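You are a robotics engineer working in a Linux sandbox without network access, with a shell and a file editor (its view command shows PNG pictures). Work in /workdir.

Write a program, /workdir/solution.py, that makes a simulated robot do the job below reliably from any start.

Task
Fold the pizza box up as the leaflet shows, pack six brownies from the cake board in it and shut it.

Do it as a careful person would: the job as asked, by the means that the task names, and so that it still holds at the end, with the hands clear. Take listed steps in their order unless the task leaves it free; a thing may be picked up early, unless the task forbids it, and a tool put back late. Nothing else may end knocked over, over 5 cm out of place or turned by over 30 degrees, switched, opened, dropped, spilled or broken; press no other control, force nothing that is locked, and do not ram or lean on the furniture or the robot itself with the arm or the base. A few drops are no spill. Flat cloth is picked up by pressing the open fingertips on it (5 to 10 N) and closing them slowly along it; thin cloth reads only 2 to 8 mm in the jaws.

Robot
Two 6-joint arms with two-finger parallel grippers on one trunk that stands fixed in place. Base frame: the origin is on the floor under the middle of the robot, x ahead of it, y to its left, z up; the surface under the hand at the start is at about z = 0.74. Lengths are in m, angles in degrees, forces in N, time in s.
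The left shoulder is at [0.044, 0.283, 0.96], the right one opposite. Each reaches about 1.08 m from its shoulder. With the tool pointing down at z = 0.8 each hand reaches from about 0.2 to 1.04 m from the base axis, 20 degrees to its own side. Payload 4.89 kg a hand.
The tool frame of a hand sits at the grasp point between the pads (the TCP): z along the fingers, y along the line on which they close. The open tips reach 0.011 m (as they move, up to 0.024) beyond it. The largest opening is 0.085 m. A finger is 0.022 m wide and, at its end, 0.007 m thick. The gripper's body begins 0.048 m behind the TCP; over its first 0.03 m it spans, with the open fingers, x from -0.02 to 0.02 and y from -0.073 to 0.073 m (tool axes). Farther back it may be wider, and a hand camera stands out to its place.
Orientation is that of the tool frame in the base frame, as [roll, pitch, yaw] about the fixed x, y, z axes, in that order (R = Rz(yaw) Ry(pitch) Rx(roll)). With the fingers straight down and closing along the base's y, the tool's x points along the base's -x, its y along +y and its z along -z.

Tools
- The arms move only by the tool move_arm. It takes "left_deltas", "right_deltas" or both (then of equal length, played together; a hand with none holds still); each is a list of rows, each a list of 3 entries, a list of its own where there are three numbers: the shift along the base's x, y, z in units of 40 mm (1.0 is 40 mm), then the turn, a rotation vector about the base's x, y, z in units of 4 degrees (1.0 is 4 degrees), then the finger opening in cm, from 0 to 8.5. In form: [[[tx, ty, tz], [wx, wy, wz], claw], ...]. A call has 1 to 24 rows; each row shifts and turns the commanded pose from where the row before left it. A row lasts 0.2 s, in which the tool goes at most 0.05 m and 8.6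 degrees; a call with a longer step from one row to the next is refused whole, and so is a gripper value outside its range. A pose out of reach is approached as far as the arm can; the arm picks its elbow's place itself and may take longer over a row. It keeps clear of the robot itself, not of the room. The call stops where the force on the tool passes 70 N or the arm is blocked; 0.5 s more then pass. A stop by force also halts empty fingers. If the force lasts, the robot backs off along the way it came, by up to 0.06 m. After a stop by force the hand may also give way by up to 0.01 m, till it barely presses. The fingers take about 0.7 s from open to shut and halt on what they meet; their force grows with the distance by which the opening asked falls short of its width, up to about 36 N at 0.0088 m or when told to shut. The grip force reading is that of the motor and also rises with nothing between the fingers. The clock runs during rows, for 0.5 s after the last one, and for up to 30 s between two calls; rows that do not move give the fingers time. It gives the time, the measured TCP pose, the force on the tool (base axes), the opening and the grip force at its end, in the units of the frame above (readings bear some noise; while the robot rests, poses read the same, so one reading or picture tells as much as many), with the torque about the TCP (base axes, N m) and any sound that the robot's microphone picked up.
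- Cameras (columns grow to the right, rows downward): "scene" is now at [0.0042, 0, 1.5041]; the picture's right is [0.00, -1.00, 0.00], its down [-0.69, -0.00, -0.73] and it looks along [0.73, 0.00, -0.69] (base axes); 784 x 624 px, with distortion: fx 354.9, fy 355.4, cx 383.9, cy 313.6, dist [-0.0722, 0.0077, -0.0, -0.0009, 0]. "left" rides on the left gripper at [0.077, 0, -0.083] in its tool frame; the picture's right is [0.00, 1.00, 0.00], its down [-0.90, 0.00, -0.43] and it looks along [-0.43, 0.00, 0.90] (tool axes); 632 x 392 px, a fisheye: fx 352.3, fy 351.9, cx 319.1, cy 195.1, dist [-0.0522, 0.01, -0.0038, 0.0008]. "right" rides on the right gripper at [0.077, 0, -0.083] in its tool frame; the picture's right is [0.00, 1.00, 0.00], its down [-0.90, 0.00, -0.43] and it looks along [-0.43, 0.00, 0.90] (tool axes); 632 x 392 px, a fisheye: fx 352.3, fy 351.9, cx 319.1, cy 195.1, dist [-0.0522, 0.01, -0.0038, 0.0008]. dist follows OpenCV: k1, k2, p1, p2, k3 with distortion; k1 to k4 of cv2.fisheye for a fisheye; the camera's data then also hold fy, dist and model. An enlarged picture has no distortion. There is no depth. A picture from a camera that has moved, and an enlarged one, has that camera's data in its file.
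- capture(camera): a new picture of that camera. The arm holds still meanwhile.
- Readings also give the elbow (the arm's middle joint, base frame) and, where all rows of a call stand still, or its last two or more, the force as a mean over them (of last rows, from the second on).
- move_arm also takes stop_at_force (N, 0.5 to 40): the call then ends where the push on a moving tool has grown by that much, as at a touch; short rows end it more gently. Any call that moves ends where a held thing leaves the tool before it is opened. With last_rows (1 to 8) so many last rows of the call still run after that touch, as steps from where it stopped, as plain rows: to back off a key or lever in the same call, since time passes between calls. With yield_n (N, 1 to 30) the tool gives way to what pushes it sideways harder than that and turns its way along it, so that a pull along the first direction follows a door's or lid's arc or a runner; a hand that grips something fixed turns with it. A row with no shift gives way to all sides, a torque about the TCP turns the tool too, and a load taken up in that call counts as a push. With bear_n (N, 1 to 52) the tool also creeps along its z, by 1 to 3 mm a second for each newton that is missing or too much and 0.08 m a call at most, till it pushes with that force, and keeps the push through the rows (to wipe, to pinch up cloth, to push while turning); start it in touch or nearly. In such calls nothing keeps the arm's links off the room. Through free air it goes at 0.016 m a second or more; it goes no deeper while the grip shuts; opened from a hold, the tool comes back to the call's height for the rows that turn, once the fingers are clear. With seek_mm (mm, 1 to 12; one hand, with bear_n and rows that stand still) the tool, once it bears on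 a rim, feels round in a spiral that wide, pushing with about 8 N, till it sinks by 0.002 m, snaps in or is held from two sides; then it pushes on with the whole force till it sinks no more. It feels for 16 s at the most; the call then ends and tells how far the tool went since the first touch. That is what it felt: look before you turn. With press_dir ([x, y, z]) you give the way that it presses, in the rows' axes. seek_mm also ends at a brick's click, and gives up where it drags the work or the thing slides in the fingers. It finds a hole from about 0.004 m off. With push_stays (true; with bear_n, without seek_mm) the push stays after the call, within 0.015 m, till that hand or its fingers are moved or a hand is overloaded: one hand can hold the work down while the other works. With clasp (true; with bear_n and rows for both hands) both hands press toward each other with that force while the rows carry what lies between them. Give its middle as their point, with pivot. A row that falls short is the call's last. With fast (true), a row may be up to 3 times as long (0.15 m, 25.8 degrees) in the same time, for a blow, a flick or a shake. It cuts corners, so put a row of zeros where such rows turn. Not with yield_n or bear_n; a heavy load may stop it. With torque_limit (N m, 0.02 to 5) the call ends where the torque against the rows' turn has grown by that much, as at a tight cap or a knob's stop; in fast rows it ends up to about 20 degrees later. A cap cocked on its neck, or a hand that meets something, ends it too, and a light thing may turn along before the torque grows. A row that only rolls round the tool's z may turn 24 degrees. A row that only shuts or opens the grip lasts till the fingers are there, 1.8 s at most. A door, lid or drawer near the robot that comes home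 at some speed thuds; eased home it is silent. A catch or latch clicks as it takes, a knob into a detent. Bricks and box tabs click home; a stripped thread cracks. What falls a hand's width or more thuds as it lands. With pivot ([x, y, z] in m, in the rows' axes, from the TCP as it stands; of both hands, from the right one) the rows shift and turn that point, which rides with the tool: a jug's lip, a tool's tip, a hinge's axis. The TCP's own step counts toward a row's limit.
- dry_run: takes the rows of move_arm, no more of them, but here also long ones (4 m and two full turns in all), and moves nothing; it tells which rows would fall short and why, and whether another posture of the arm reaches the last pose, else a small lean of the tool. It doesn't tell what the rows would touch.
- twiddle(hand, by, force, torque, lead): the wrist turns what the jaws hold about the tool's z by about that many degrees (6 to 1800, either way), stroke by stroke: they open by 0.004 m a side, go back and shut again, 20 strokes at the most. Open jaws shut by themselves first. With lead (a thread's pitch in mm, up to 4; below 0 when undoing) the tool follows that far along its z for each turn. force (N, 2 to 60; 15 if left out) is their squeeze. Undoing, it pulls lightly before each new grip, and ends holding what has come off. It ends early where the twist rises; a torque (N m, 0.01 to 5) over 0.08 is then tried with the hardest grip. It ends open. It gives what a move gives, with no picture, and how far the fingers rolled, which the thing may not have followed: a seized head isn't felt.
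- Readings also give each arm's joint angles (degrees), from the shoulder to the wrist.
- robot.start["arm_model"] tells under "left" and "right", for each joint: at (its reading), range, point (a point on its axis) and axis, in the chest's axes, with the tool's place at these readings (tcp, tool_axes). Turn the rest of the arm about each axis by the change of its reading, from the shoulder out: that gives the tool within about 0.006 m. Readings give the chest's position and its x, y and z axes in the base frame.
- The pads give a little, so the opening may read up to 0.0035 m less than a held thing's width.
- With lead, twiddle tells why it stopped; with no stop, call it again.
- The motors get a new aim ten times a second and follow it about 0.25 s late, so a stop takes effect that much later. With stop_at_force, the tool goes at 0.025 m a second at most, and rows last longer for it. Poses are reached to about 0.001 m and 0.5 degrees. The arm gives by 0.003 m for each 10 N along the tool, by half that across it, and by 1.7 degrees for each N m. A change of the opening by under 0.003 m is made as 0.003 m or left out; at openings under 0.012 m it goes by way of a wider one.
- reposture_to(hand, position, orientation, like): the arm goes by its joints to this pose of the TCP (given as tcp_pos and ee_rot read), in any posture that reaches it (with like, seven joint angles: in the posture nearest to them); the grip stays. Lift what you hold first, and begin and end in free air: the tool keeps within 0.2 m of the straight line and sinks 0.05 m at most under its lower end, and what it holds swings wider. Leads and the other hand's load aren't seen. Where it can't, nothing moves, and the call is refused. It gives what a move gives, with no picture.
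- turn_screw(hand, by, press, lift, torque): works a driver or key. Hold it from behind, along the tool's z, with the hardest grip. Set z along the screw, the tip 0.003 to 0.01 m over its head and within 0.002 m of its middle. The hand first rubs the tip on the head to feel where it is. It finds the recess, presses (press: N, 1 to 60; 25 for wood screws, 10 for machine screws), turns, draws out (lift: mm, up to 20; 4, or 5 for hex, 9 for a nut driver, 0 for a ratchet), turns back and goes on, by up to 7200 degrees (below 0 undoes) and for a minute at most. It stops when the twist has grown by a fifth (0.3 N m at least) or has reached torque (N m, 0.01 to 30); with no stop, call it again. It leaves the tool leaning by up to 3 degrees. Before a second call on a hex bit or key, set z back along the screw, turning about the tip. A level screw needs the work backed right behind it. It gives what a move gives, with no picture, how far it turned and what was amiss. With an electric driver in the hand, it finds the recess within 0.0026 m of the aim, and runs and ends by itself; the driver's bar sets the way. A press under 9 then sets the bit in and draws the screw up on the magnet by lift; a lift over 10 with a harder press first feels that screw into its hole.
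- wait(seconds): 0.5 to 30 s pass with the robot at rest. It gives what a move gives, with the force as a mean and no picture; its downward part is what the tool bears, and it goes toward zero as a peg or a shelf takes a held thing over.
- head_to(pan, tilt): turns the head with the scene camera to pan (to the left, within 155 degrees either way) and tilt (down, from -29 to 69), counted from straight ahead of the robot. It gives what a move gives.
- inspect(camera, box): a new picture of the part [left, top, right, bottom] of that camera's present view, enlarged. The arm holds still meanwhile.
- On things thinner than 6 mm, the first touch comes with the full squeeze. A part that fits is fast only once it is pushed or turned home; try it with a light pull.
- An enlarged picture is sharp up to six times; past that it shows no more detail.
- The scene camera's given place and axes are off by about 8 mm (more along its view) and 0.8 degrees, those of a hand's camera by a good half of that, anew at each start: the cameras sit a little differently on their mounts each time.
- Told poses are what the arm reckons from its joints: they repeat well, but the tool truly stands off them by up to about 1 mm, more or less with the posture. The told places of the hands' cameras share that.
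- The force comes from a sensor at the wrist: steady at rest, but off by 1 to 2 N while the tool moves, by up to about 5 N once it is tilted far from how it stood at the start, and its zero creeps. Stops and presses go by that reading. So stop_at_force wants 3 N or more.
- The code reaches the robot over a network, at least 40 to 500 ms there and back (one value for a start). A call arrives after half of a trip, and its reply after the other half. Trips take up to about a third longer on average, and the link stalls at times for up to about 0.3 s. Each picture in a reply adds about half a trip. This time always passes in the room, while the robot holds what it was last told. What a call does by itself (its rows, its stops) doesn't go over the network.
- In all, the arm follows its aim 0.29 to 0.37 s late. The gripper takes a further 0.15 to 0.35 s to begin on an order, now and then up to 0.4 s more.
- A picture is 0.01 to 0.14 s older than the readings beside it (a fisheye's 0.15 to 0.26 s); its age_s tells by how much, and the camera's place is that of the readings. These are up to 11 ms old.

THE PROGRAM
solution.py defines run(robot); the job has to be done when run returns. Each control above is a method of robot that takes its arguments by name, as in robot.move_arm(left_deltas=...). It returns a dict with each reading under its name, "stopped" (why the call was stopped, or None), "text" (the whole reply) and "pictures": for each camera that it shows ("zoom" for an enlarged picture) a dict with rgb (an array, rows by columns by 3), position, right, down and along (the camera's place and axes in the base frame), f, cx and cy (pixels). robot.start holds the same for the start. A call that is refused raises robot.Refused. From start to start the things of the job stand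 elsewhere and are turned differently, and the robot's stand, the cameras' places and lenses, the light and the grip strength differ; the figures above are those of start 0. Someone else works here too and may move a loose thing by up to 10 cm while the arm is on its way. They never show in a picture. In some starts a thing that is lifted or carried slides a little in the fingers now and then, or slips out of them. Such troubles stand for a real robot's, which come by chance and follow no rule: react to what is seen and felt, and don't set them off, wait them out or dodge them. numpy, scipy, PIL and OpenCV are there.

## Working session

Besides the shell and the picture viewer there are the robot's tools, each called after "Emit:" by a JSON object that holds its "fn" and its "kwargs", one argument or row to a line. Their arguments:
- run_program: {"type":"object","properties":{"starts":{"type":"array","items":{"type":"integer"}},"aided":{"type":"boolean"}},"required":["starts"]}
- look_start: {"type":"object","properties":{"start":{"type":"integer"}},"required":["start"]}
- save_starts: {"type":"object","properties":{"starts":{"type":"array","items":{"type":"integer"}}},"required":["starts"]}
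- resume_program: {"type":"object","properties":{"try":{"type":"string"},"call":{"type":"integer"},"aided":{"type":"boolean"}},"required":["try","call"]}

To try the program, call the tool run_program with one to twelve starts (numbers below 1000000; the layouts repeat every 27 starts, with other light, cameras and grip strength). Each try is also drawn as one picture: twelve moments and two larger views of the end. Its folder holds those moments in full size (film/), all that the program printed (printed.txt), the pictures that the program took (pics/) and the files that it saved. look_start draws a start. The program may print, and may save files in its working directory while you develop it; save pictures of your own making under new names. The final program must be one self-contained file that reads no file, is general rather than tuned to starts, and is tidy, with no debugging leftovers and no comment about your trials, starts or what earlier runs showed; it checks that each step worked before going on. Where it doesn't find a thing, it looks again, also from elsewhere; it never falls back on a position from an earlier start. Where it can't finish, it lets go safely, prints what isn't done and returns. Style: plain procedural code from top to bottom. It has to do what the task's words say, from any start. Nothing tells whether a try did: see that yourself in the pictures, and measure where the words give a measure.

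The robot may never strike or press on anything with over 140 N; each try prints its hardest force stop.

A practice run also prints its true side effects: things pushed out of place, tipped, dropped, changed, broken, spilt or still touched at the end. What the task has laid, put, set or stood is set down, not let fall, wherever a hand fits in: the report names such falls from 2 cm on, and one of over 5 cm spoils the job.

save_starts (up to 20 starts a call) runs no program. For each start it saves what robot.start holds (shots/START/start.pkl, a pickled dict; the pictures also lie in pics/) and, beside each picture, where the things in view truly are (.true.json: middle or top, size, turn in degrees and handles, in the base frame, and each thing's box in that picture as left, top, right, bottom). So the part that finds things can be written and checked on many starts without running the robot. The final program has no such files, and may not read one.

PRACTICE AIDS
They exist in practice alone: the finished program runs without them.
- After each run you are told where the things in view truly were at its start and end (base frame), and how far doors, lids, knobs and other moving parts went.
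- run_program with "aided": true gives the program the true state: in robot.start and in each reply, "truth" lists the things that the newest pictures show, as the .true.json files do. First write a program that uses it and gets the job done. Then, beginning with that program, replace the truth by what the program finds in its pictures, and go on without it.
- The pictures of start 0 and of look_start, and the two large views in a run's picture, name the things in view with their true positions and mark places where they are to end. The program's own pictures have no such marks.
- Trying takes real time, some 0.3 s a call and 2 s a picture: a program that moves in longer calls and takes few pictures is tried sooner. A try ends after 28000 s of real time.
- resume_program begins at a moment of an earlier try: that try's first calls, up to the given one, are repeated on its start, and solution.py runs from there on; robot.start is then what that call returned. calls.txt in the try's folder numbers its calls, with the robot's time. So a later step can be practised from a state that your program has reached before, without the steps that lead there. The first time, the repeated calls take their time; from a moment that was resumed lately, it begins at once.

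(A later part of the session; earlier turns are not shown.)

```bash
cd /workdir && cat src/e_lid.py; cat dev/hooks.py dev/mk.py g
```

```text
# ---------------------------------------------------------------- back wall, lid, wings and flap

def on_front_wall(tilt, opening=0, above=0.0):
    return tilted(np.array([0, -0.0828, 0.048 + above]), tilt), rot(EX, tilt) @ down(), opening


def take_tray():
    """Grips the finished front wall with the right hand."""
    if S.tray_held:
        return
    rise(['right'], 0.14)
    hover({'right': [on_front_wall(0, 4, 0.1), on_front_wall(0, 4, 0.06)]})
    touched = move({'right': [on_front_wall(0, 4)]}, step=0.005, stop_at_force=8)
    require(not touched, 'the fingers do not fit over the front wall')
    jaws('right', 0)
    require(0.005 < grip('right') < 0.012, 'the front wall is not between the fingers')
    S.tray_held = True


def tilt_tray(tilt):
    if tilt != S.state['tilt']:
        move({'right': [on_front_wall(a) for a in np.linspace(S.state['tilt'], tilt, 9)[1:]]})
        S.state['tilt'] = tilt


def slide_tray(goal):
    take_tray()
    tilt_tray(0)
    S.state.update(goal)
    move({'right': [on_front_wall(0)]}, step=0.012, turn=3)


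def release_tray():
    if S.tray_held:
        tilt_tray(0)
        jaws('right', 3)
        S.tray_held = False
        rise(['right'], 0.14)


def tuck_back_ear(attempt, s):
    """Creases a back ear further, so that it doesn't stand in the back wall's way."""
    move({'left': [((0, 0.2, 0.2), down(), 0)]})
    slide_tray({**S.work, 'yaw': 8.0})
    look()

    def pushing(a, height=0.022):
        along, behind = np.array([-s * sin(a), cos(a), 0]), np.array([s * cos(a), sin(a), 0])
        room = CARD / 2 + FINGER * abs(behind[0]) + 0.0135 * abs(behind[1])
        return (np.array([s * HALF_X, EAR_Y, height + TIP]) + 0.04 * along + room * behind,)

    move({'left': [pushing(65, 0.09), pushing(65)]})
    move({'left': [pushing(a) for a in np.linspace(65, 174, 14)]})
    move({'left': [pushing(a) for a in np.linspace(174, 80, 8)] + [pushing(80, 0.09)]})
    expect({('ear', s, 1): 91}, False)


def measure_lid(angles):
    """Looks for the lid at these slopes of the back wall; returns the slope of the lid."""
    pic = zoom_on_box(0.03)
    S.state['back'] = max(angles, key=lambda a: cover(pic, {**S.state, 'back': a}))
    require(fit_box(pic, S.state, (0.02, 0.012, 0.005, 0.002)), 'the lid is not to be seen')
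    return S.state['back'] + S.state['lid']


def raise_lid(attempt):
    """Tips the box so that the flap lifts off the table, and raises lid and back wall from beneath."""
    take_tray()
    turn = down(0, (0, 1), 45)

    def beneath(a):
        return np.array([0, HALF_Y, CARD / 2]) + 0.225 * across(a) - 0.006 * across(a + 90) + TIP * across(45), turn

    move({'left': [((0, 0.2, 0.22), None, 0), ((0, 0.41, 0.2), turn)]})
    tilt_tray(14 + 3 * attempt)
    move({'left': [((0, 0.41, 0.075),), ((0, 0.335, 0.075),)]})
    move({'left': [beneath(a) for a in np.linspace(18, 35, 7)],
          'right': [on_front_wall(a) for a in np.linspace(S.state['tilt'] - 2, 0, 7)]})
    S.state['tilt'] = 0
    move({'left': [beneath(a) for a in range(40, 101, 5)]})
    move({'left': [beneath(a) for a in range(90, 19, -10)]})
    shift('left', 0.11 * across(10))
    rise(['left'], 0.3)
    expect({'back': 28, 'lid': 3})
    require(measure_lid(range(0, 61, 4)) > 12, 'the lid does not come up')


def lid_frame(back, lid, tilt=0):
    """The middle of the lid's crease, the direction along the lid and that out of its inner face."""
    crease = tilted(np.array([0, HALF_Y, CARD / 2]) + WALL * across(back), tilt)
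    return crease, across(tilt + back + lid), across(tilt + back + lid + 90)


def offer_lid():
    """Tips the box so that the left hand can get at the lid's edges, and looks where they are."""
    take_tray()
    tilt_tray(18)
    measure_lid(S.state['back'] + np.arange(-20, 21, 4))


def fold_wing(attempt, s):
    """Takes a wing by its front corner and creases it past square."""
    offer_lid()
    crease, along, inward = lid_frame(S.state['back'], S.state['lid'], S.state['tilt'])

    def holding(a, opening, back=0.0):
        out = s * cos(a) * EX + sin(a) * inward
        z = -(cos(8) * along + sin(8) * out)
        x = -s * (cos(8) * out - sin(8) * along)
        return crease + s * WING_X * EX + 0.125 * along + 0.031 * out - z * (TIP + back), tool(z, np.cross(z, x)), opening

    first = 25 * attempt
    move({'left': [holding(first, 6.5, 0.12)]})
    move({'left': [holding(first, 6.5)]}, step=0.02)
    jaws('left', 0)
    held = holds_card('left')
    move({'left': [holding(a, 0) for a in np.linspace(first, 110, 17)[1:]]})
    held = held and holds_card('left')
    move({'left': [holding(a, 0) for a in np.linspace(110, 55, 8)[1:]]})
    jaws('left', 2.5)
    move({'left': [holding(55, 2.5, 0.12)]})
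    require(held, 'a wing is not between the fingers')
    expect({('wing', s): 55})


def fold_flap(attempt):
    """Takes the flap and creases it past square while the box comes down level."""
    offer_lid()
    back, lid, tilt = (S.state[key] for key in ('back', 'lid', 'tilt'))

    def holding(done, a, opening, off=0.0):
        tipped, slope = tilt * (1 - done), back + (12 - back) * done
        crease, along, _ = lid_frame(slope, lid, tipped)
        way = tipped + slope + lid + a
        return crease + LID * along + (0.022 + TIP + off) * across(way), rot(EX, way - 90) @ down(), opening

    first = 25 * attempt
    move({'left': [holding(0, first, 6.5, 0.08)]})
    move({'left': [holding(0, first, 6.5)]}, step=0.02)
    jaws('left', 0)
    held = holds_card('left')
    shares = np.linspace(0, 1, 20)[1:]
    move({'left': [holding(done, first + (125 - first) * done, 0) for done in shares],
          'right': [on_front_wall(tilt * (1 - done)) for done in shares]})
    S.state['tilt'] = 0
    held = held and holds_card('left')
    move({'left': [holding(1, a, 0) for a in np.linspace(125, 64, 10)[1:]]})
    jaws('left', 3)
    move({'left': [holding(1, 64, 3, 0.07)]})
    rise(['left'], 0.28)
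    require(held, 'the flap is not between the fingers')
    expect({'flap': 65, 'back': 19, 'lid': 5})


# ---------------------------------------------------------------- brownies

# Place of each brownie on the floor, and the Y at which it is lowered before it goes there.
SLOTS = [(x, y, lowered) for y, lowered in ((0.054, 0.045), (0.006, -0.006), (-0.043, -0.047)) for x in (0.033, -0.033)]
GRIP_TIP = 0.0202                   # from the TCP to the fingertips when they hold a brownie


def bring_tray(attempt):
    """Sets the box beside the board, where the right hand reaches both, and presses its front wall home again."""
    slide_tray({'x': S.work['x'], 'y': S.board_corners[:, 1].max() + 0.11, 'yaw': 0.0})
    release_tray()
    park(['left'])
    hover({'right': [on_front_wall(0, 0, 0.07), on_front_wall(0, 0, 0.045)]})
    shift('right', -0.025 * EZ, step=0.002, stop_at_force=5)
    bear('right', 25)
    rise(['right'], 0.14)


def step_aside():
    rise(['right'], 0.14)
    move({'right': [(to_box((0.66, S.board[1] - 0.27, 0.96)), down(90), 6)]})


def filled_slots():
    cake, _ = tints(zoom(to_room((0, 0, 0.02)), 0.2))
    return cake


def pack_brownie(attempt, slot):
    """Takes the farthest brownie with a light grip and sets it down in a slot."""
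    x, y, lowered = slot
    step_aside()
    look()
    left = len(SLOTS) - SLOTS.index(slot)
    brownies = free_brownies(left)
    require(brownies, 'no brownie is to be seen')
    place, yaw = max(brownies, key=lambda b: np.linalg.norm(b[0][:2] - (0.06, -0.42)))
    lean = 14 if y > 0 else 0
    turn = down(90, (0, -1), lean)
    offset = (0.003 + FINGER * sin(lean)) * EZ + GRIP_TIP * across(90 + lean)
    spin = rot(EZ, yaw - S.state['yaw'])
    point = to_box(place) + spin @ offset
    move({'right': [((*point[:2], 0.13), spin @ turn, 6.2)]})
    move({'right': [(point + 0.03 * EZ,)]}, step=0.025)
    require(not move({'right': [(point,)]}, step=0.005, stop_at_force=5), 'the fingers do not fit over a brownie')
    jaws('right', 3.5)
    require(grip('right') > 0.036, 'no brownie is between the fingers')
    move({'right': [((*point[:2], 0.075 + offset[2]),)]}, step=0.02)
    move({'right': [(offset + (x, lowered, 0.075), turn)]}, step=0.03)
    move({'right': [(offset + (x, lowered, 0.007),), (offset + (x, y, 0.0032),)]}, step=0.015)
    move({'right': [(None, None, 5.0)] * 4})
    rise(['right'], 0.14)


# ---------------------------------------------------------------- shutting

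def palm(back, lid, out, far, slant, lean, off=0.0):
    """The open left hand: one fingertip lies on the lid's back, the other is at X = far.

    With slant, the far one reaches round the lid's edge on to the wing.
    """
    crease, along, inward = lid_frame(back, lid)
    line = cos(slant) * EX + sin(slant) * inward
    z = -across(90 - lean)
    turn = tool(z - line * (z @ line), line)
    near = crease + out * along + EX * (far - 0.085 * line[0]) - inward * (0.001 + off + FINGER * abs(turn[:, 0] @ inward))
    return near + 0.0425 * line - 0.011 * turn[:, 2], turn, 8.5


def on_near_wing(lid, x):
    crease, along, inward = lid_frame(90, lid)
    turn = rot(EX, 15) @ down(0, (-1, 0), 25)
    return crease + 0.11 * along + 0.03 * inward + x * EX + turn @ [FINGER, 0, -TIP], turn, 0


def tuck_wings(attempt):
    """Swings the lid over with the left hand while both wings are held in, till they are inside the sides."""
    step_aside()
    measure_lid(range(0, 61, 4))
    back, lid = S.state['back'], S.state['lid']
    point, turn, opening = palm(back - 7, lid, 0.142, 0.0425, 0, 55)
    waiting = on_near_wing(25, -0.16)
    hover({'left': [((0, 0.42, 0.24), turn, opening), (point + [0, 0.1, 0.03], turn, opening)],
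           'right': [(waiting[0] + 0.05 * EZ, *waiting[1:])]})
    move({'left': [(point + [0, 0.06, 0.02],), (point,)]})
    move({'left': [palm(a, lid + (15 - lid) * (a - back) / (80 - back), 0.142, 0.0425, 0, 55)
                   for a in np.linspace(back, 80, 13)]})
    move({'left': [palm(80 + 10 * k, 15 + 10 * k, 0.142 - 0.032 * k, 0.0425 + 0.08 * k, 0, 55)
                   for k in np.linspace(0, 1, 6)[1:]]})
    move({'left': [palm(90, 25, 0.11, 0.122, 21, 55)], 'right': [on_near_wing(25, -0.122)]}, step=0.015, turn=4)
    move({'left': [palm(90, 25, 0.11, 0.09, 21, 55)], 'right': [on_near_wing(25, -0.09)]}, step=0.005)
    for first in (25, 45):
        angles = np.linspace(first, first + 20, 8)[1:]
        move({'left': [palm(90, a, 0.11, 0.09, 21, min(55, 90 - a)) for a in angles],
              'right': [on_near_wing(a, -0.09) for a in angles]})
    move({'left': [palm(90, 65, 0.11, 0.115, 21, 25)], 'right': [on_near_wing(65, -0.115)]}, step=0.006)
    move({'left': [palm(90, 65, 0.11, 0.115, 21, 25, 0.05)], 'right': [((-0.15, -0.13, 0.16),)]})
    expect({'back': 90, ('wing', -1): 88, ('wing', 1): 88}, False)
    expect({'lid': 63})
    step_aside()
    look()


def shoehorn(lid, flap):
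    """The shut right fingers on the outside of the flap, above the front wall's top."""
    crease, along, _ = lid_frame(90, lid)
    way, turn = 90 + lid + flap, down(90, (0, -1), 15)
    top = crease + LID * along
    point = top + across(way) * min(0.032, (top[2] - 0.066) / -sin(way)) - CARD / 2 * across(way + 90)
    return point + turn @ [FINGER, 0, -TIP], turn, 0


def shut_lid(attempt):
    """Lowers the lid while the right hand guides the flap in behind the front wall, then presses it home."""
    point, turn, _ = shoehorn(70, 50)
    hover({'left': [palm(90, 60, 0.1, 0.0425, 0, 25, 0.05)], 'right': [(point + [0, -0.1, 0.06], turn, 0)]})
    move({'left': [palm(90, 72, 0.1, 0.0425, 0, 25)]}, step=0.01, turn=4)
    move({'right': [(point + [0, -0.02, 0.03],), (point,)]})
    move({'right': [shoehorn(70, flap) for flap in range(55, 110, 6)]})
    angles = np.linspace(70, 80, 6)[1:]
    move({'left': [palm(90, a + 2 + 0.2 * (a - 70), 0.1, 0.0425, 0, 25) for a in angles],
          'right': [shoehorn(a, 179 - a) for a in angles]})
    move({'right': [(aimed('right') + [0, -0.03, 0.005],), (aimed('right') + [-0.05, -0.15, 0.1],)]}, step=0.02)
    move({'left': [palm(90, a, 0.1, 0.0425, 0, 25) for a in (86, 88, 90)]}, step=0.005)
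    move({'left': [(None,)] * 8}, bear_n=12, press_dir=-EZ)
    home = reached('left')[2] < 0.069
    park()
    require(home, 'the lid does not go down')
    expect({'flap': 89}, False)
    expect({'lid': 90})
    look()
    require(S.state['lid'] > 86, 'the lid does not stay shut')


# ---------------------------------------------------------------- the job

def clear_hands():
    """Lets go of whatever is held and takes both hands out of the way."""
    for hand in HANDS:
        sync(hand)
    if 0.0012 < grip('left') < 0.02:
        jaws('left', 3)
    release_tray()
    if 0.0012 < grip('right') < 0.02:
        jaws('right', 3)
    park()


STEPS = [
    ('finding the flat box', find_blank, ()),
    ('finding the brownies', find_board, ()),
    ('laying the flat box within reach', place_blank, ()),
    *[('folding up the sides', fold_side, (s,)) for s in (-1, 1)],
    *[('folding in the ears', fold_ear, (s, e)) for e in (1, -1) for s in (-1, 1)],
    ('raising the front wall', lift_front, ()),
    ('creasing the inner wall', bend_inner_wall, ()),
    ('rolling the front wall over', roll_front, ()),
    *[('tucking in the back ears', tuck_back_ear, (s,)) for s in (-1, 1)],
    ('raising the lid', raise_lid, ()),
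    *[('folding in the wings', fold_wing, (s,)) for s in (-1, 1)],
    ('folding in the flap', fold_flap, ()),
    ('bringing the box to the board', bring_tray, ()),
    *[('packing the brownies', pack_brownie, (slot,)) for slot in SLOTS],
    ('tucking in the wings', tuck_wings, ()),
    ('shutting the lid', shut_lid, ()),
]


def begin(robot):
    S.robot, S.reading = robot, robot.start
    S.aim = {hand: [None, None, 8.5] for hand in HANDS}
    for hand in HANDS:
        sync(hand)
    S.state = dict.fromkeys(['tilt', *POSE, *HINGES, *mount('scene', 0), *mount('left', 0)], 0.0)
    S.state['x'] = 0.75
    S.loose, S.tray_held = set(), False


def carry_out(step, arguments):
    """Tries a step up to three times; returns what went wrong if it never worked."""
    for attempt in range(3):
        try:
            step(attempt, *arguments)
            return None
        except (Failed, S.robot.Refused) as error:
            trouble = error
            clear_hands()
    return trouble


def run(robot):
    begin(robot)
    for number, (_, step, arguments) in enumerate(STEPS):
        trouble = carry_out(step, arguments)
        if trouble:
            undone = dict.fromkeys(name for name, _, _ in STEPS[number:])
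            print(f'Stopped because {trouble}. Not done: {", ".join(undone)}.')
            return
    print('The box is folded, packed with six brownies and shut.')


# ================================================================ DEV HOOKS
import sys as _sys, pickle as _pickle, time as _time, traceback as _tb
np.set_printoptions(precision=1,suppress=True,linewidth=200)
_D=SimpleNamespace(calls=0,truth={},now={},snaps=[],looks=[],pics=0)
def _log(*a):
    with open('log.txt','a') as f: print(*a,file=f)
def _ab(n): return ''.join(w[0] for w in n.split())
class _Robot:
    def __init__(s,r): s._r=r; s.start=r.start; s.Refused=r.Refused
    def __getattr__(s,n):
        def call(**k):
            _D.calls+=1; r=getattr(s._r,n)(**k)
            if 'truth' in r:
                _D.now={t['name'].replace('pizza box ',''):t for t in r['truth']}; _D.list=r['truth']; _D.truth.update(_D.now)
            for l in r.get('text','').splitlines():
                if 'heard' in l: _log('   ',l)
            return r
        return call
def _angles(all=False):
    return ' '.join('%s=%.0f'%(_ab(n),t['now']) for n,t in sorted((_D.truth if all else _D.now).items()) if abs(t.get('now',0))>1.5 and (all or abs(t['now']-89.5)>2.5))
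def _boxerr():
    b=_D.now.get('pizza box')
    if not b: return 'box?'
    d=to_box(b['centre'])*1000; return 'box(%.1f %.1f %.1f%s)'%(d[0],d[1],(b['yaw']-S.state['yaw']+90)%180-90,' tilt%d'%b['tilt'] if b['tilt'] else '')
def _where():
    f=_sys._getframe(2); names=[]
    while f and f.f_code.co_name not in ('carry_out','run','_carry'):
        if not f.f_code.co_name.startswith('_'): names.append((f.f_code.co_name,f.f_lineno))
        f=f.f_back
    return '%s:%d'%names[-1]+('/'+names[-2][0] if len(names)>1 else '') if names else '-'
_move0=move
def _move(paths,*a,**k):
    want={h:next((w[0] for w in p[::-1] if w[0] is not None),None) for h,p in paths.items()}
    try: return _move0(paths,*a,**k)
    finally:
        out=[]
        for h in paths:
            e=0 if want[h] is None or 'bear_n' in k or S.reading['stopped'] else np.linalg.norm(reached(h)-want[h])*1000
            out.append('%s%s F%s w%.1f%s'%(h[0],reached(h)*1000,force(h),grip(h)*1000,' OFF%.0f'%e if e>3.5 else ''))
        _log('  m',_D.calls,_where(),*out,('STOP '+S.reading['stopped'][:60]) if S.reading['stopped'] else '',_angles(),_boxerr())
move=_move
_fit0=fit
def _fit(pics,state,spread,*a):
    r=_fit0(pics,state,spread,*a); _D.last=r
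    _D.looks.append((_D.calls,dict(state),dict(spread),a,r,dict(_D.now)))
    return r
fit=_fit
_fb0=fit_box
def _fb(pic,start,*a):
    ok=_fb0(pic,start,*a); st,doubt,_=_D.last
    _log('  LOOK',_D.calls,_where(),'ok' if ok else 'NOMATCH',_boxerr(),'sd %.1f %.1f %.1f'%(doubt['x']*1000,doubt['y']*1000,doubt['yaw']),' '.join('%s=%.0f'%(n,st[n]) for n in ('front','back','lid') if n in doubt),'| true',_angles())
    return ok
fit_box=_fb
_carry0=carry_out
def _carry(step,arguments):
    n=[i for i,s in enumerate(STEPS) if s[1] is step and s[2]==arguments][0]
    _D.snaps.append((n,_D.calls,{k:v for k,v in vars(S).items() if k not in ('robot','reading','scene')}))
    _D.snaps[-1]=_pickle.loads(_pickle.dumps(_D.snaps[-1]))
    _pickle.dump((_D.snaps,_D.looks),open('snap.pkl','wb'))
    def _step(attempt,*args):
        try: step(attempt,*args)
        except Exception as e:
            _log('FAIL',n,step.__name__,args,attempt,'call',_D.calls,e,'|',_angles(),_boxerr())
            if not isinstance(e,Failed): _log(_tb.format_exc())
            raise
    r=_carry0(_step,arguments)
    _log('STEP',n,step.__name__,arguments,'call',_D.calls,'t%.0f'%S.reading['clock'],'(%.3f %.3f %.1f)'%(S.state['x'],S.state['y'],S.state['yaw']),_boxerr(),_angles())
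    return r
carry_out=_carry
_run0=run
def run(robot):
    global begin
    if _RESUME:
        n,_D.calls,saved=_pickle.loads(_RESUME); _begin0=begin
        def begin(r):
            S.robot=r; vars(S).update(saved); S.scene=snapshot('scene'); S.reading=r.wait(seconds=0.5)
        STEPS[:n]=[('-',(lambda *a:None),())]*n
        global carry_out
        carry_out=lambda step,a:None if step.__name__=='<lambda>' else _carry(step,a)
    del STEPS[_UNTIL:]
    try: _run0(_Robot(robot))
    finally:
        _pickle.dump((_D.snaps,_D.looks),open('snap.pkl','wb'))
        _log('END',_angles(True),[(np.round(to_box(t['centre'])*1000).astype(int).tolist(),t['tilt']) for t in getattr(_D,'list',[]) if t['name']=='brownie'])
"""mk.py [final] [until=N] [resume=RUN:STEP]"""
import sys,glob,pickle
src=''.join(open(f).read() for f in sorted(glob.glob('/workdir/src/*.py')))
opt=dict((a.split('=')+[''])[:2] for a in sys.argv[1:])
if 'final' not in opt:
    res=None
    if 'resume' in opt:
        run,n=opt['resume'].split(':'); d=glob.glob('/workdir/runs/%s*'%run)[0]
        snap=[s for s in pickle.load(open(d+'/snap.pkl','rb'))[0] if s[0]==int(n)][0]; res=pickle.dumps(snap); print('resume',d.split('/')[-1],'call',snap[1])
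    src+=open('/workdir/dev/hooks.py').read()+'_RESUME=%r\n_UNTIL=%s\n'%(res,opt.get('until',99))
exec(compile(src,'solution.py','exec'),{})
open('/workdir/solution.py','w').write(src); print('built',src.count('\n'),'lines')
#!/bin/bash
# g RUN [pattern]: step summary (or matching lines) of the logs of a run
cd /workdir; for d in runs/$1*; do echo "== $d"; grep -E "${2:-^STEP|^FAIL|^END|NOMATCH|Error}" $d/log.txt | sed -E 's/ +/ /g; s/\[ /[/g; s/ \]/]/g' | cut -c1-${W:-210}; done
```

```bash
cd /workdir && W=170 ./g 049 '^FAIL|^END|NOMATCH|Error'
```

```text
== runs/049_start1
FAIL 3 fold_side (-1,) 0 call 70 a side does not come up | ls=5 box(2.4 -0.9 -1.5)
FAIL 11 roll_front () 0 call 219 the inner wall jams | iw=97 lfe=97 ls=83 rbe=82 rfe=97 rs=83 wt=6 box(-1.1 0.3 -0.2)
 LOOK 224 roll_front:779/pin_floor NOMATCH box(-1.1 0.3 -0.2) sd 0.6 0.3 0.1 front=94 | true iw=52 lbe=82 lfe=83 ls=84 rbe=82 rfe=83 rs=84
 LOOK 230 roll_front:779/pin_floor NOMATCH box(-0.9 -0.0 0.0) sd 0.7 0.3 0.2 front=99 | true fw=52 lbe=82 lfe=83 ls=84 rbe=82 rfe=83 rs=84
 LOOK 256 tuck_back_ear:866/slide_tray NOMATCH box(1.6 -20.9 -2.0) sd 0.4 1.1 0.1 | true rbe=82
FAIL 20 pack_brownie ((-0.033, 0.054, 0.045),) 0 call 338 no brownie is between the fingers | iw=94 wt=85 box(-1.5 1.4 -0.3)
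END bw=15 fw=90 iw=94 lbe=90 lfe=90 llw=54 ls=89 l=3 lf=63 rbe=90 rfe=90 rlw=55 rs=89 wt=85 [([32, 52, 12], 0), ([28, -166, 20], 0), ([92, -256, 20], 0), ([14, -243, 20],
== runs/049_start10
FAIL 9 lift_front () 0 call 180 the front wall does not come up | lbe=81 lfe=82 ls=81 rfe=82 rs=83 box(2.2 0.3 1.0)
FAIL 9 lift_front () 1 call 199 the front wall does not come up | lbe=81 lfe=82 ls=81 rfe=82 rs=83 box(2.8 0.3 1.3)
 LOOK 260 tuck_back_ear:866/slide_tray NOMATCH box(6.8 -17.4 -3.7) sd 0.3 1.0 0.1 | true 
END bw=90 fw=90 iw=91 lbe=90 lfe=90 llw=88 ls=89 l=92 lf=88 rbe=90 rfe=90 rlw=88 rs=89 wt=88 [([33, 55, 12], 0), ([-33, 53, 12], 0), ([33, 7, 12], 0), ([-34, 5, 12], 0), 
== runs/049_start11
 LOOK 27 place_blank:633/slide_blank NOMATCH box(31.8 -6.0 7.1) sd 0.6 0.9 0.2 | true 
 LOOK 191 tuck_back_ear:866/slide_tray NOMATCH box(4.7 -20.4 -3.9) sd 0.3 0.7 0.1 | true lbe=82
 LOOK 342 tuck_wings:1077/look NOMATCH box(-0.9 -50.3 -9.9) sd 0.5 4.4 0.7 lid=67 | true bw=83 llw=60 l=28 lf=62 rlw=55
 LOOK 343 tuck_wings:1077/look NOMATCH box(-0.9 -50.3 -9.9) sd 2.0 0.7 1.6 lid=63 | true bw=83 llw=60 l=28 lf=62 rlw=55
FAIL 25 tuck_wings () 0 call 343 the box is not to be seen | bw=83 llw=60 l=28 lf=62 rlw=55 box(-0.9 -50.3 -9.9)
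 LOOK 347 tuck_wings:1055/measure_lid NOMATCH box(-19.1 -39.6 3.1) sd 0.4 0.3 0.3 lid=43 | true iw=96 lf=62 wt=83
FAIL 25 tuck_wings () 1 call 347 the lid is not to be seen | iw=96 lf=62 wt=83 box(-19.1 -39.6 3.1)
 LOOK 350 tuck_wings:1055/measure_lid NOMATCH box(-19.1 -39.6 3.1) sd 0.4 0.3 0.2 lid=44 | true iw=96 lf=62 wt=83
FAIL 25 tuck_wings () 2 call 350 the lid is not to be seen | iw=96 lf=62 wt=83 box(-19.1 -39.6 3.1)
END bw=78 fw=90 iw=96 lbe=90 lfe=90 llw=60 ls=89 l=27 lf=62 rbe=90 rfe=90 rlw=55 rs=89 wt=83 [([6, 17, 12], 0), ([-59, 14, 12], 0), ([11, -28, 12], 0), ([-58, -32, 12], 0
== runs/049_start15
FAIL 3 fold_side (-1,) 0 call 68 a side does not come up | box(1.8 0.5 -1.5)
FAIL 5 fold_ear (-1, 1) 0 call 147 the box does not lie still | lfe=-33 rbe=-29 rfe=-28 rs=82 box(-3.2 -0.5 -1.4)
FAIL 6 fold_ear (1, 1) 0 call 171 the arm was stopped: stopped in row 21 (left hand): the force on the tool passed its limit at 105 N (the readings are from after the sto
 LOOK 175 fold_ear:700/pin_inner_wall NOMATCH box(39.5 -68.8 14.5) sd 1.5 18.5 3.0 | true lbe=81 lfe=-67 ls=82 rfe=-24 rs=80
 LOOK 194 fold_ear:702/look NOMATCH box(1.0 0.9 1.0) sd 0.4 0.4 0.2 | true bw=2 lfe=-65 rbe=83 rs=81
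FAIL 9 lift_front () 0 call 230 the front wall does not come up | lfe=83 ls=82 rbe=83 rfe=80 rs=82 box(0.7 1.1 0.1)
FAIL 9 lift_front () 1 call 249 the front wall does not come up | fw=2 lbe=81 lfe=83 ls=82 rfe=80 rs=82 box(0.6 1.3 0.6)
FAIL 22 pack_brownie ((-0.033, 0.006, -0.006),) 0 call 415 the arm was stopped: stopped in row 1 (right hand): the held thing left the tool; the commanded pose is now the
FAIL 23 pack_brownie ((0.033, -0.043, -0.047),) 0 call 440 no brownie is between the fingers | iw=94 wt=86 box(-0.4 1.3 -0.5)
END bw=17 fw=90 iw=94 lbe=90 lfe=90 llw=54 ls=89 l=3 lf=66 rbe=90 rfe=90 rlw=54 rs=89 wt=86 [([32, 52, 12], 0), ([-34, 54, 12], 0), ([34, 5, 12], 0), ([-156, -513, -730],
== runs/049_start2
 LOOK 27 place_blank:633/slide_blank NOMATCH box(30.9 7.8 10.7) sd 2.0 0.9 0.6 | true 
 LOOK 207 tuck_back_ear:866/slide_tray NOMATCH box(3.6 -20.2 -3.6) sd 0.3 1.0 0.1 | true lbe=82
FAIL 21 pack_brownie ((0.033, 0.006, -0.006),) 0 call 302 the arm was stopped: stopped in row 4 (right hand): the held thing left the tool; the commanded pose is now the 
FAIL 21 pack_brownie ((0.033, 0.006, -0.006),) 1 call 311 no brownie is between the fingers | iw=94 wt=85 box(-1.2 1.7 -0.5)
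FAIL 24 pack_brownie ((-0.033, -0.043, -0.047),) 0 call 360 no brownie is to be seen | llw=55 l=3 lf=63 wt=85 box(-1.3 1.8 -0.5)
FAIL 24 pack_brownie ((-0.033, -0.043, -0.047),) 1 call 366 no brownie is to be seen | llw=55 l=3 lf=63 wt=85 box(-1.2 1.8 -0.5)
FAIL 24 pack_brownie ((-0.033, -0.043, -0.047),) 2 call 372 no brownie is to be seen | llw=55 l=3 lf=63 wt=85 box(-1.3 1.8 -0.5)
END bw=15 fw=90 iw=94 lbe=90 lfe=90 llw=55 ls=89 l=3 lf=63 rbe=90 rfe=90 rlw=55 rs=89 wt=85 [([33, 53, 12], 0), ([-34, 53, 12], 0), ([-152, -778, -718], 90), ([33, 5, 12]
== runs/049_start3
 LOOK 206 tuck_back_ear:866/slide_tray NOMATCH box(5.1 -21.1 -4.3) sd 0.4 1.1 0.1 | true lbe=83
 LOOK 264 bring_tray:989/hover NOMATCH box(1.0 2.4 0.0) sd 0.4 0.3 0.2 back=13 lid=5 | true iw=94 wt=85
 LOOK 272 pack_brownie:1009/look NOMATCH box(-0.3 3.1 -0.3) sd 0.3 0.2 0.2 back=13 lid=6 | true llw=55 l=6 lf=64 wt=85
 LOOK 285 pack_brownie:1009/look NOMATCH box(-0.7 2.7 -0.2) sd 0.3 0.2 0.2 back=12 lid=6 | true llw=55 l=6 lf=64 wt=85
 LOOK 298 pack_brownie:1009/look NOMATCH box(-0.7 2.7 -0.2) sd 0.3 0.2 0.2 back=13 lid=6 | true llw=55 l=6 lf=64 wt=85
 LOOK 311 pack_brownie:1009/look NOMATCH box(-0.6 2.7 -0.2) sd 0.3 0.2 0.2 back=13 lid=6 | true llw=55 l=6 lf=64 wt=85
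 LOOK 324 pack_brownie:1009/look NOMATCH box(-0.6 2.8 -0.2) sd 0.3 0.2 0.2 back=13 lid=6 | true llw=55 l=6 lf=64 wt=85
 LOOK 337 pack_brownie:1009/look NOMATCH box(-0.7 2.7 -0.2) sd 0.3 0.2 0.2 back=13 lid=6 | true llw=55 l=6 lf=64 wt=85
 LOOK 350 tuck_wings:1055/measure_lid NOMATCH box(-0.6 2.7 -0.2) sd 0.3 0.2 0.2 back=13 lid=6 | true llw=55 l=6 lf=64 wt=85
FAIL 25 tuck_wings () 0 call 350 the lid is not to be seen | llw=55 l=6 lf=64 wt=85 box(-0.6 2.7 -0.2)
 LOOK 353 tuck_wings:1055/measure_lid NOMATCH box(-0.6 2.7 -0.2) sd 0.3 0.2 0.2 back=13 lid=6 | true llw=55 l=6 lf=64 wt=85
FAIL 25 tuck_wings () 1 call 353 the lid is not to be seen | llw=55 l=6 lf=64 wt=85 box(-0.6 2.7 -0.2)
 LOOK 356 tuck_wings:1055/measure_lid NOMATCH box(-0.6 2.7 -0.2) sd 0.3 0.2 0.2 back=13 lid=6 | true llw=55 l=6 lf=64 wt=85
FAIL 25 tuck_wings () 2 call 356 the lid is not to be seen | llw=55 l=6 lf=64 wt=85 box(-0.6 2.7 -0.2)
END bw=12 fw=90 iw=94 lbe=92 lfe=90 llw=55 ls=89 l=6 lf=64 rbe=91 rfe=90 rlw=55 rs=89 wt=85 [([31, 56, 12], 0), ([-35, 55, 12], 0), ([30, 8, 12], 0), ([-35, 7, 12], 0), (
== runs/049_start5
FAIL 3 fold_side (-1,) 0 call 86 a side does not come up | box(1.1 -0.8 -0.2)
FAIL 11 roll_front () 0 call 241 the inner wall jams | fw=94 iw=77 lfe=112 ls=80 rbe=82 rfe=113 rs=80 wt=12 box(0.6 -0.5 0.0)
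 LOOK 251 roll_front:779/pin_floor NOMATCH box(0.4 -0.3 -0.1) sd 0.4 0.3 0.1 front=103 | true fw=53 lbe=82 lfe=82 ls=80 rbe=82 rfe=82 rs=80
 LOOK 252 roll_front:779/pin_floor NOMATCH box(0.4 -0.3 -0.1) sd 0.4 0.3 0.1 front=97 | true fw=53 lbe=82 lfe=82 ls=80 rbe=82 rfe=82 rs=80
FAIL 11 roll_front () 1 call 252 the box is not to be seen | fw=53 lbe=82 lfe=82 ls=80 rbe=82 rfe=82 rs=80 box(0.4 -0.3 -0.1)
 LOOK 262 roll_front:779/pin_floor NOMATCH box(0.3 -0.6 -0.1) sd 0.4 0.3 0.1 front=106 | true fw=53 lbe=82 lfe=82 ls=80 rbe=82 rfe=82 rs=80
 LOOK 263 roll_front:779/pin_floor NOMATCH box(0.3 -0.6 -0.1) sd 0.4 0.3 0.1 front=104 | true fw=53 lbe=82 lfe=82 ls=80 rbe=82 rfe=82 rs=80
FAIL 11 roll_front () 2 call 263 the box is not to be seen | fw=53 lbe=82 lfe=82 ls=80 rbe=82 rfe=82 rs=80 box(0.3 -0.6 -0.1)
END fw=53 iw=46 lbe=82 lfe=82 ls=80 rbe=82 rfe=82 rs=80 [([74, -355, 20], 0), ([-86, -348, 20], 0), ([-6, -352, 20], 0), ([-82, -270, 20], 0), ([-3, -274, 20], 0), ([77, 
== runs/049_start8
FAIL 9 lift_front () 0 call 155 the front wall does not come up | lbe=83 lfe=82 ls=82 rfe=82 rs=84 box(1.3 2.1 0.4)
FAIL 9 lift_front () 1 call 174 the front wall does not come up | lbe=83 lfe=82 ls=82 rfe=81 rs=84 box(1.4 2.6 0.7)
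 LOOK 233 tuck_back_ear:866/slide_tray NOMATCH box(2.6 -20.7 -2.8) sd 0.3 0.7 0.1 | true lbe=83
 LOOK 298 pack_brownie:1009/look NOMATCH box(0.1 3.8 -0.7) sd 0.3 0.3 0.2 back=14 lid=2 | true llw=55 l=3 lf=63 wt=85
 LOOK 311 pack_brownie:1009/look NOMATCH box(-0.2 3.7 -0.6) sd 0.3 0.3 0.2 back=14 lid=2 | true llw=55 l=3 lf=63 wt=85
 LOOK 324 pack_brownie:1009/look NOMATCH box(-0.2 3.6 -0.7) sd 0.3 0.3 0.2 back=14 lid=2 | true llw=55 l=3 lf=63 wt=85
 LOOK 337 pack_brownie:1009/look NOMATCH box(-0.2 3.6 -0.7) sd 0.3 0.3 0.2 back=14 lid=2 | true llw=55 l=3 lf=63 wt=85
 LOOK 350 pack_brownie:1009/look NOMATCH box(-0.2 3.6 -0.7) sd 0.3 0.2 0.2 back=14 lid=2 | true llw=55 l=3 lf=63 wt=85
 LOOK 363 pack_brownie:1009/look NOMATCH box(-0.2 3.5 -0.7) sd 0.3 0.2 0.2 back=14 lid=2 | true llw=55 l=3 lf=63 wt=85
FAIL 24 pack_brownie ((-0.033, -0.043, -0.047),) 0 call 369 no brownie is between the fingers | iw=94 wt=85 box(-0.2 3.5 -0.7)
END bw=14 fw=90 iw=94 lbe=92 lfe=90 llw=55 ls=89 l=3 lf=63 rbe=90 rfe=90 rlw=55 rs=89 wt=85 [([34, 55, 12], 0), ([-33, 56, 12], 0), ([35, 8, 12], 0), ([-31, 8, 12], 0), (
```

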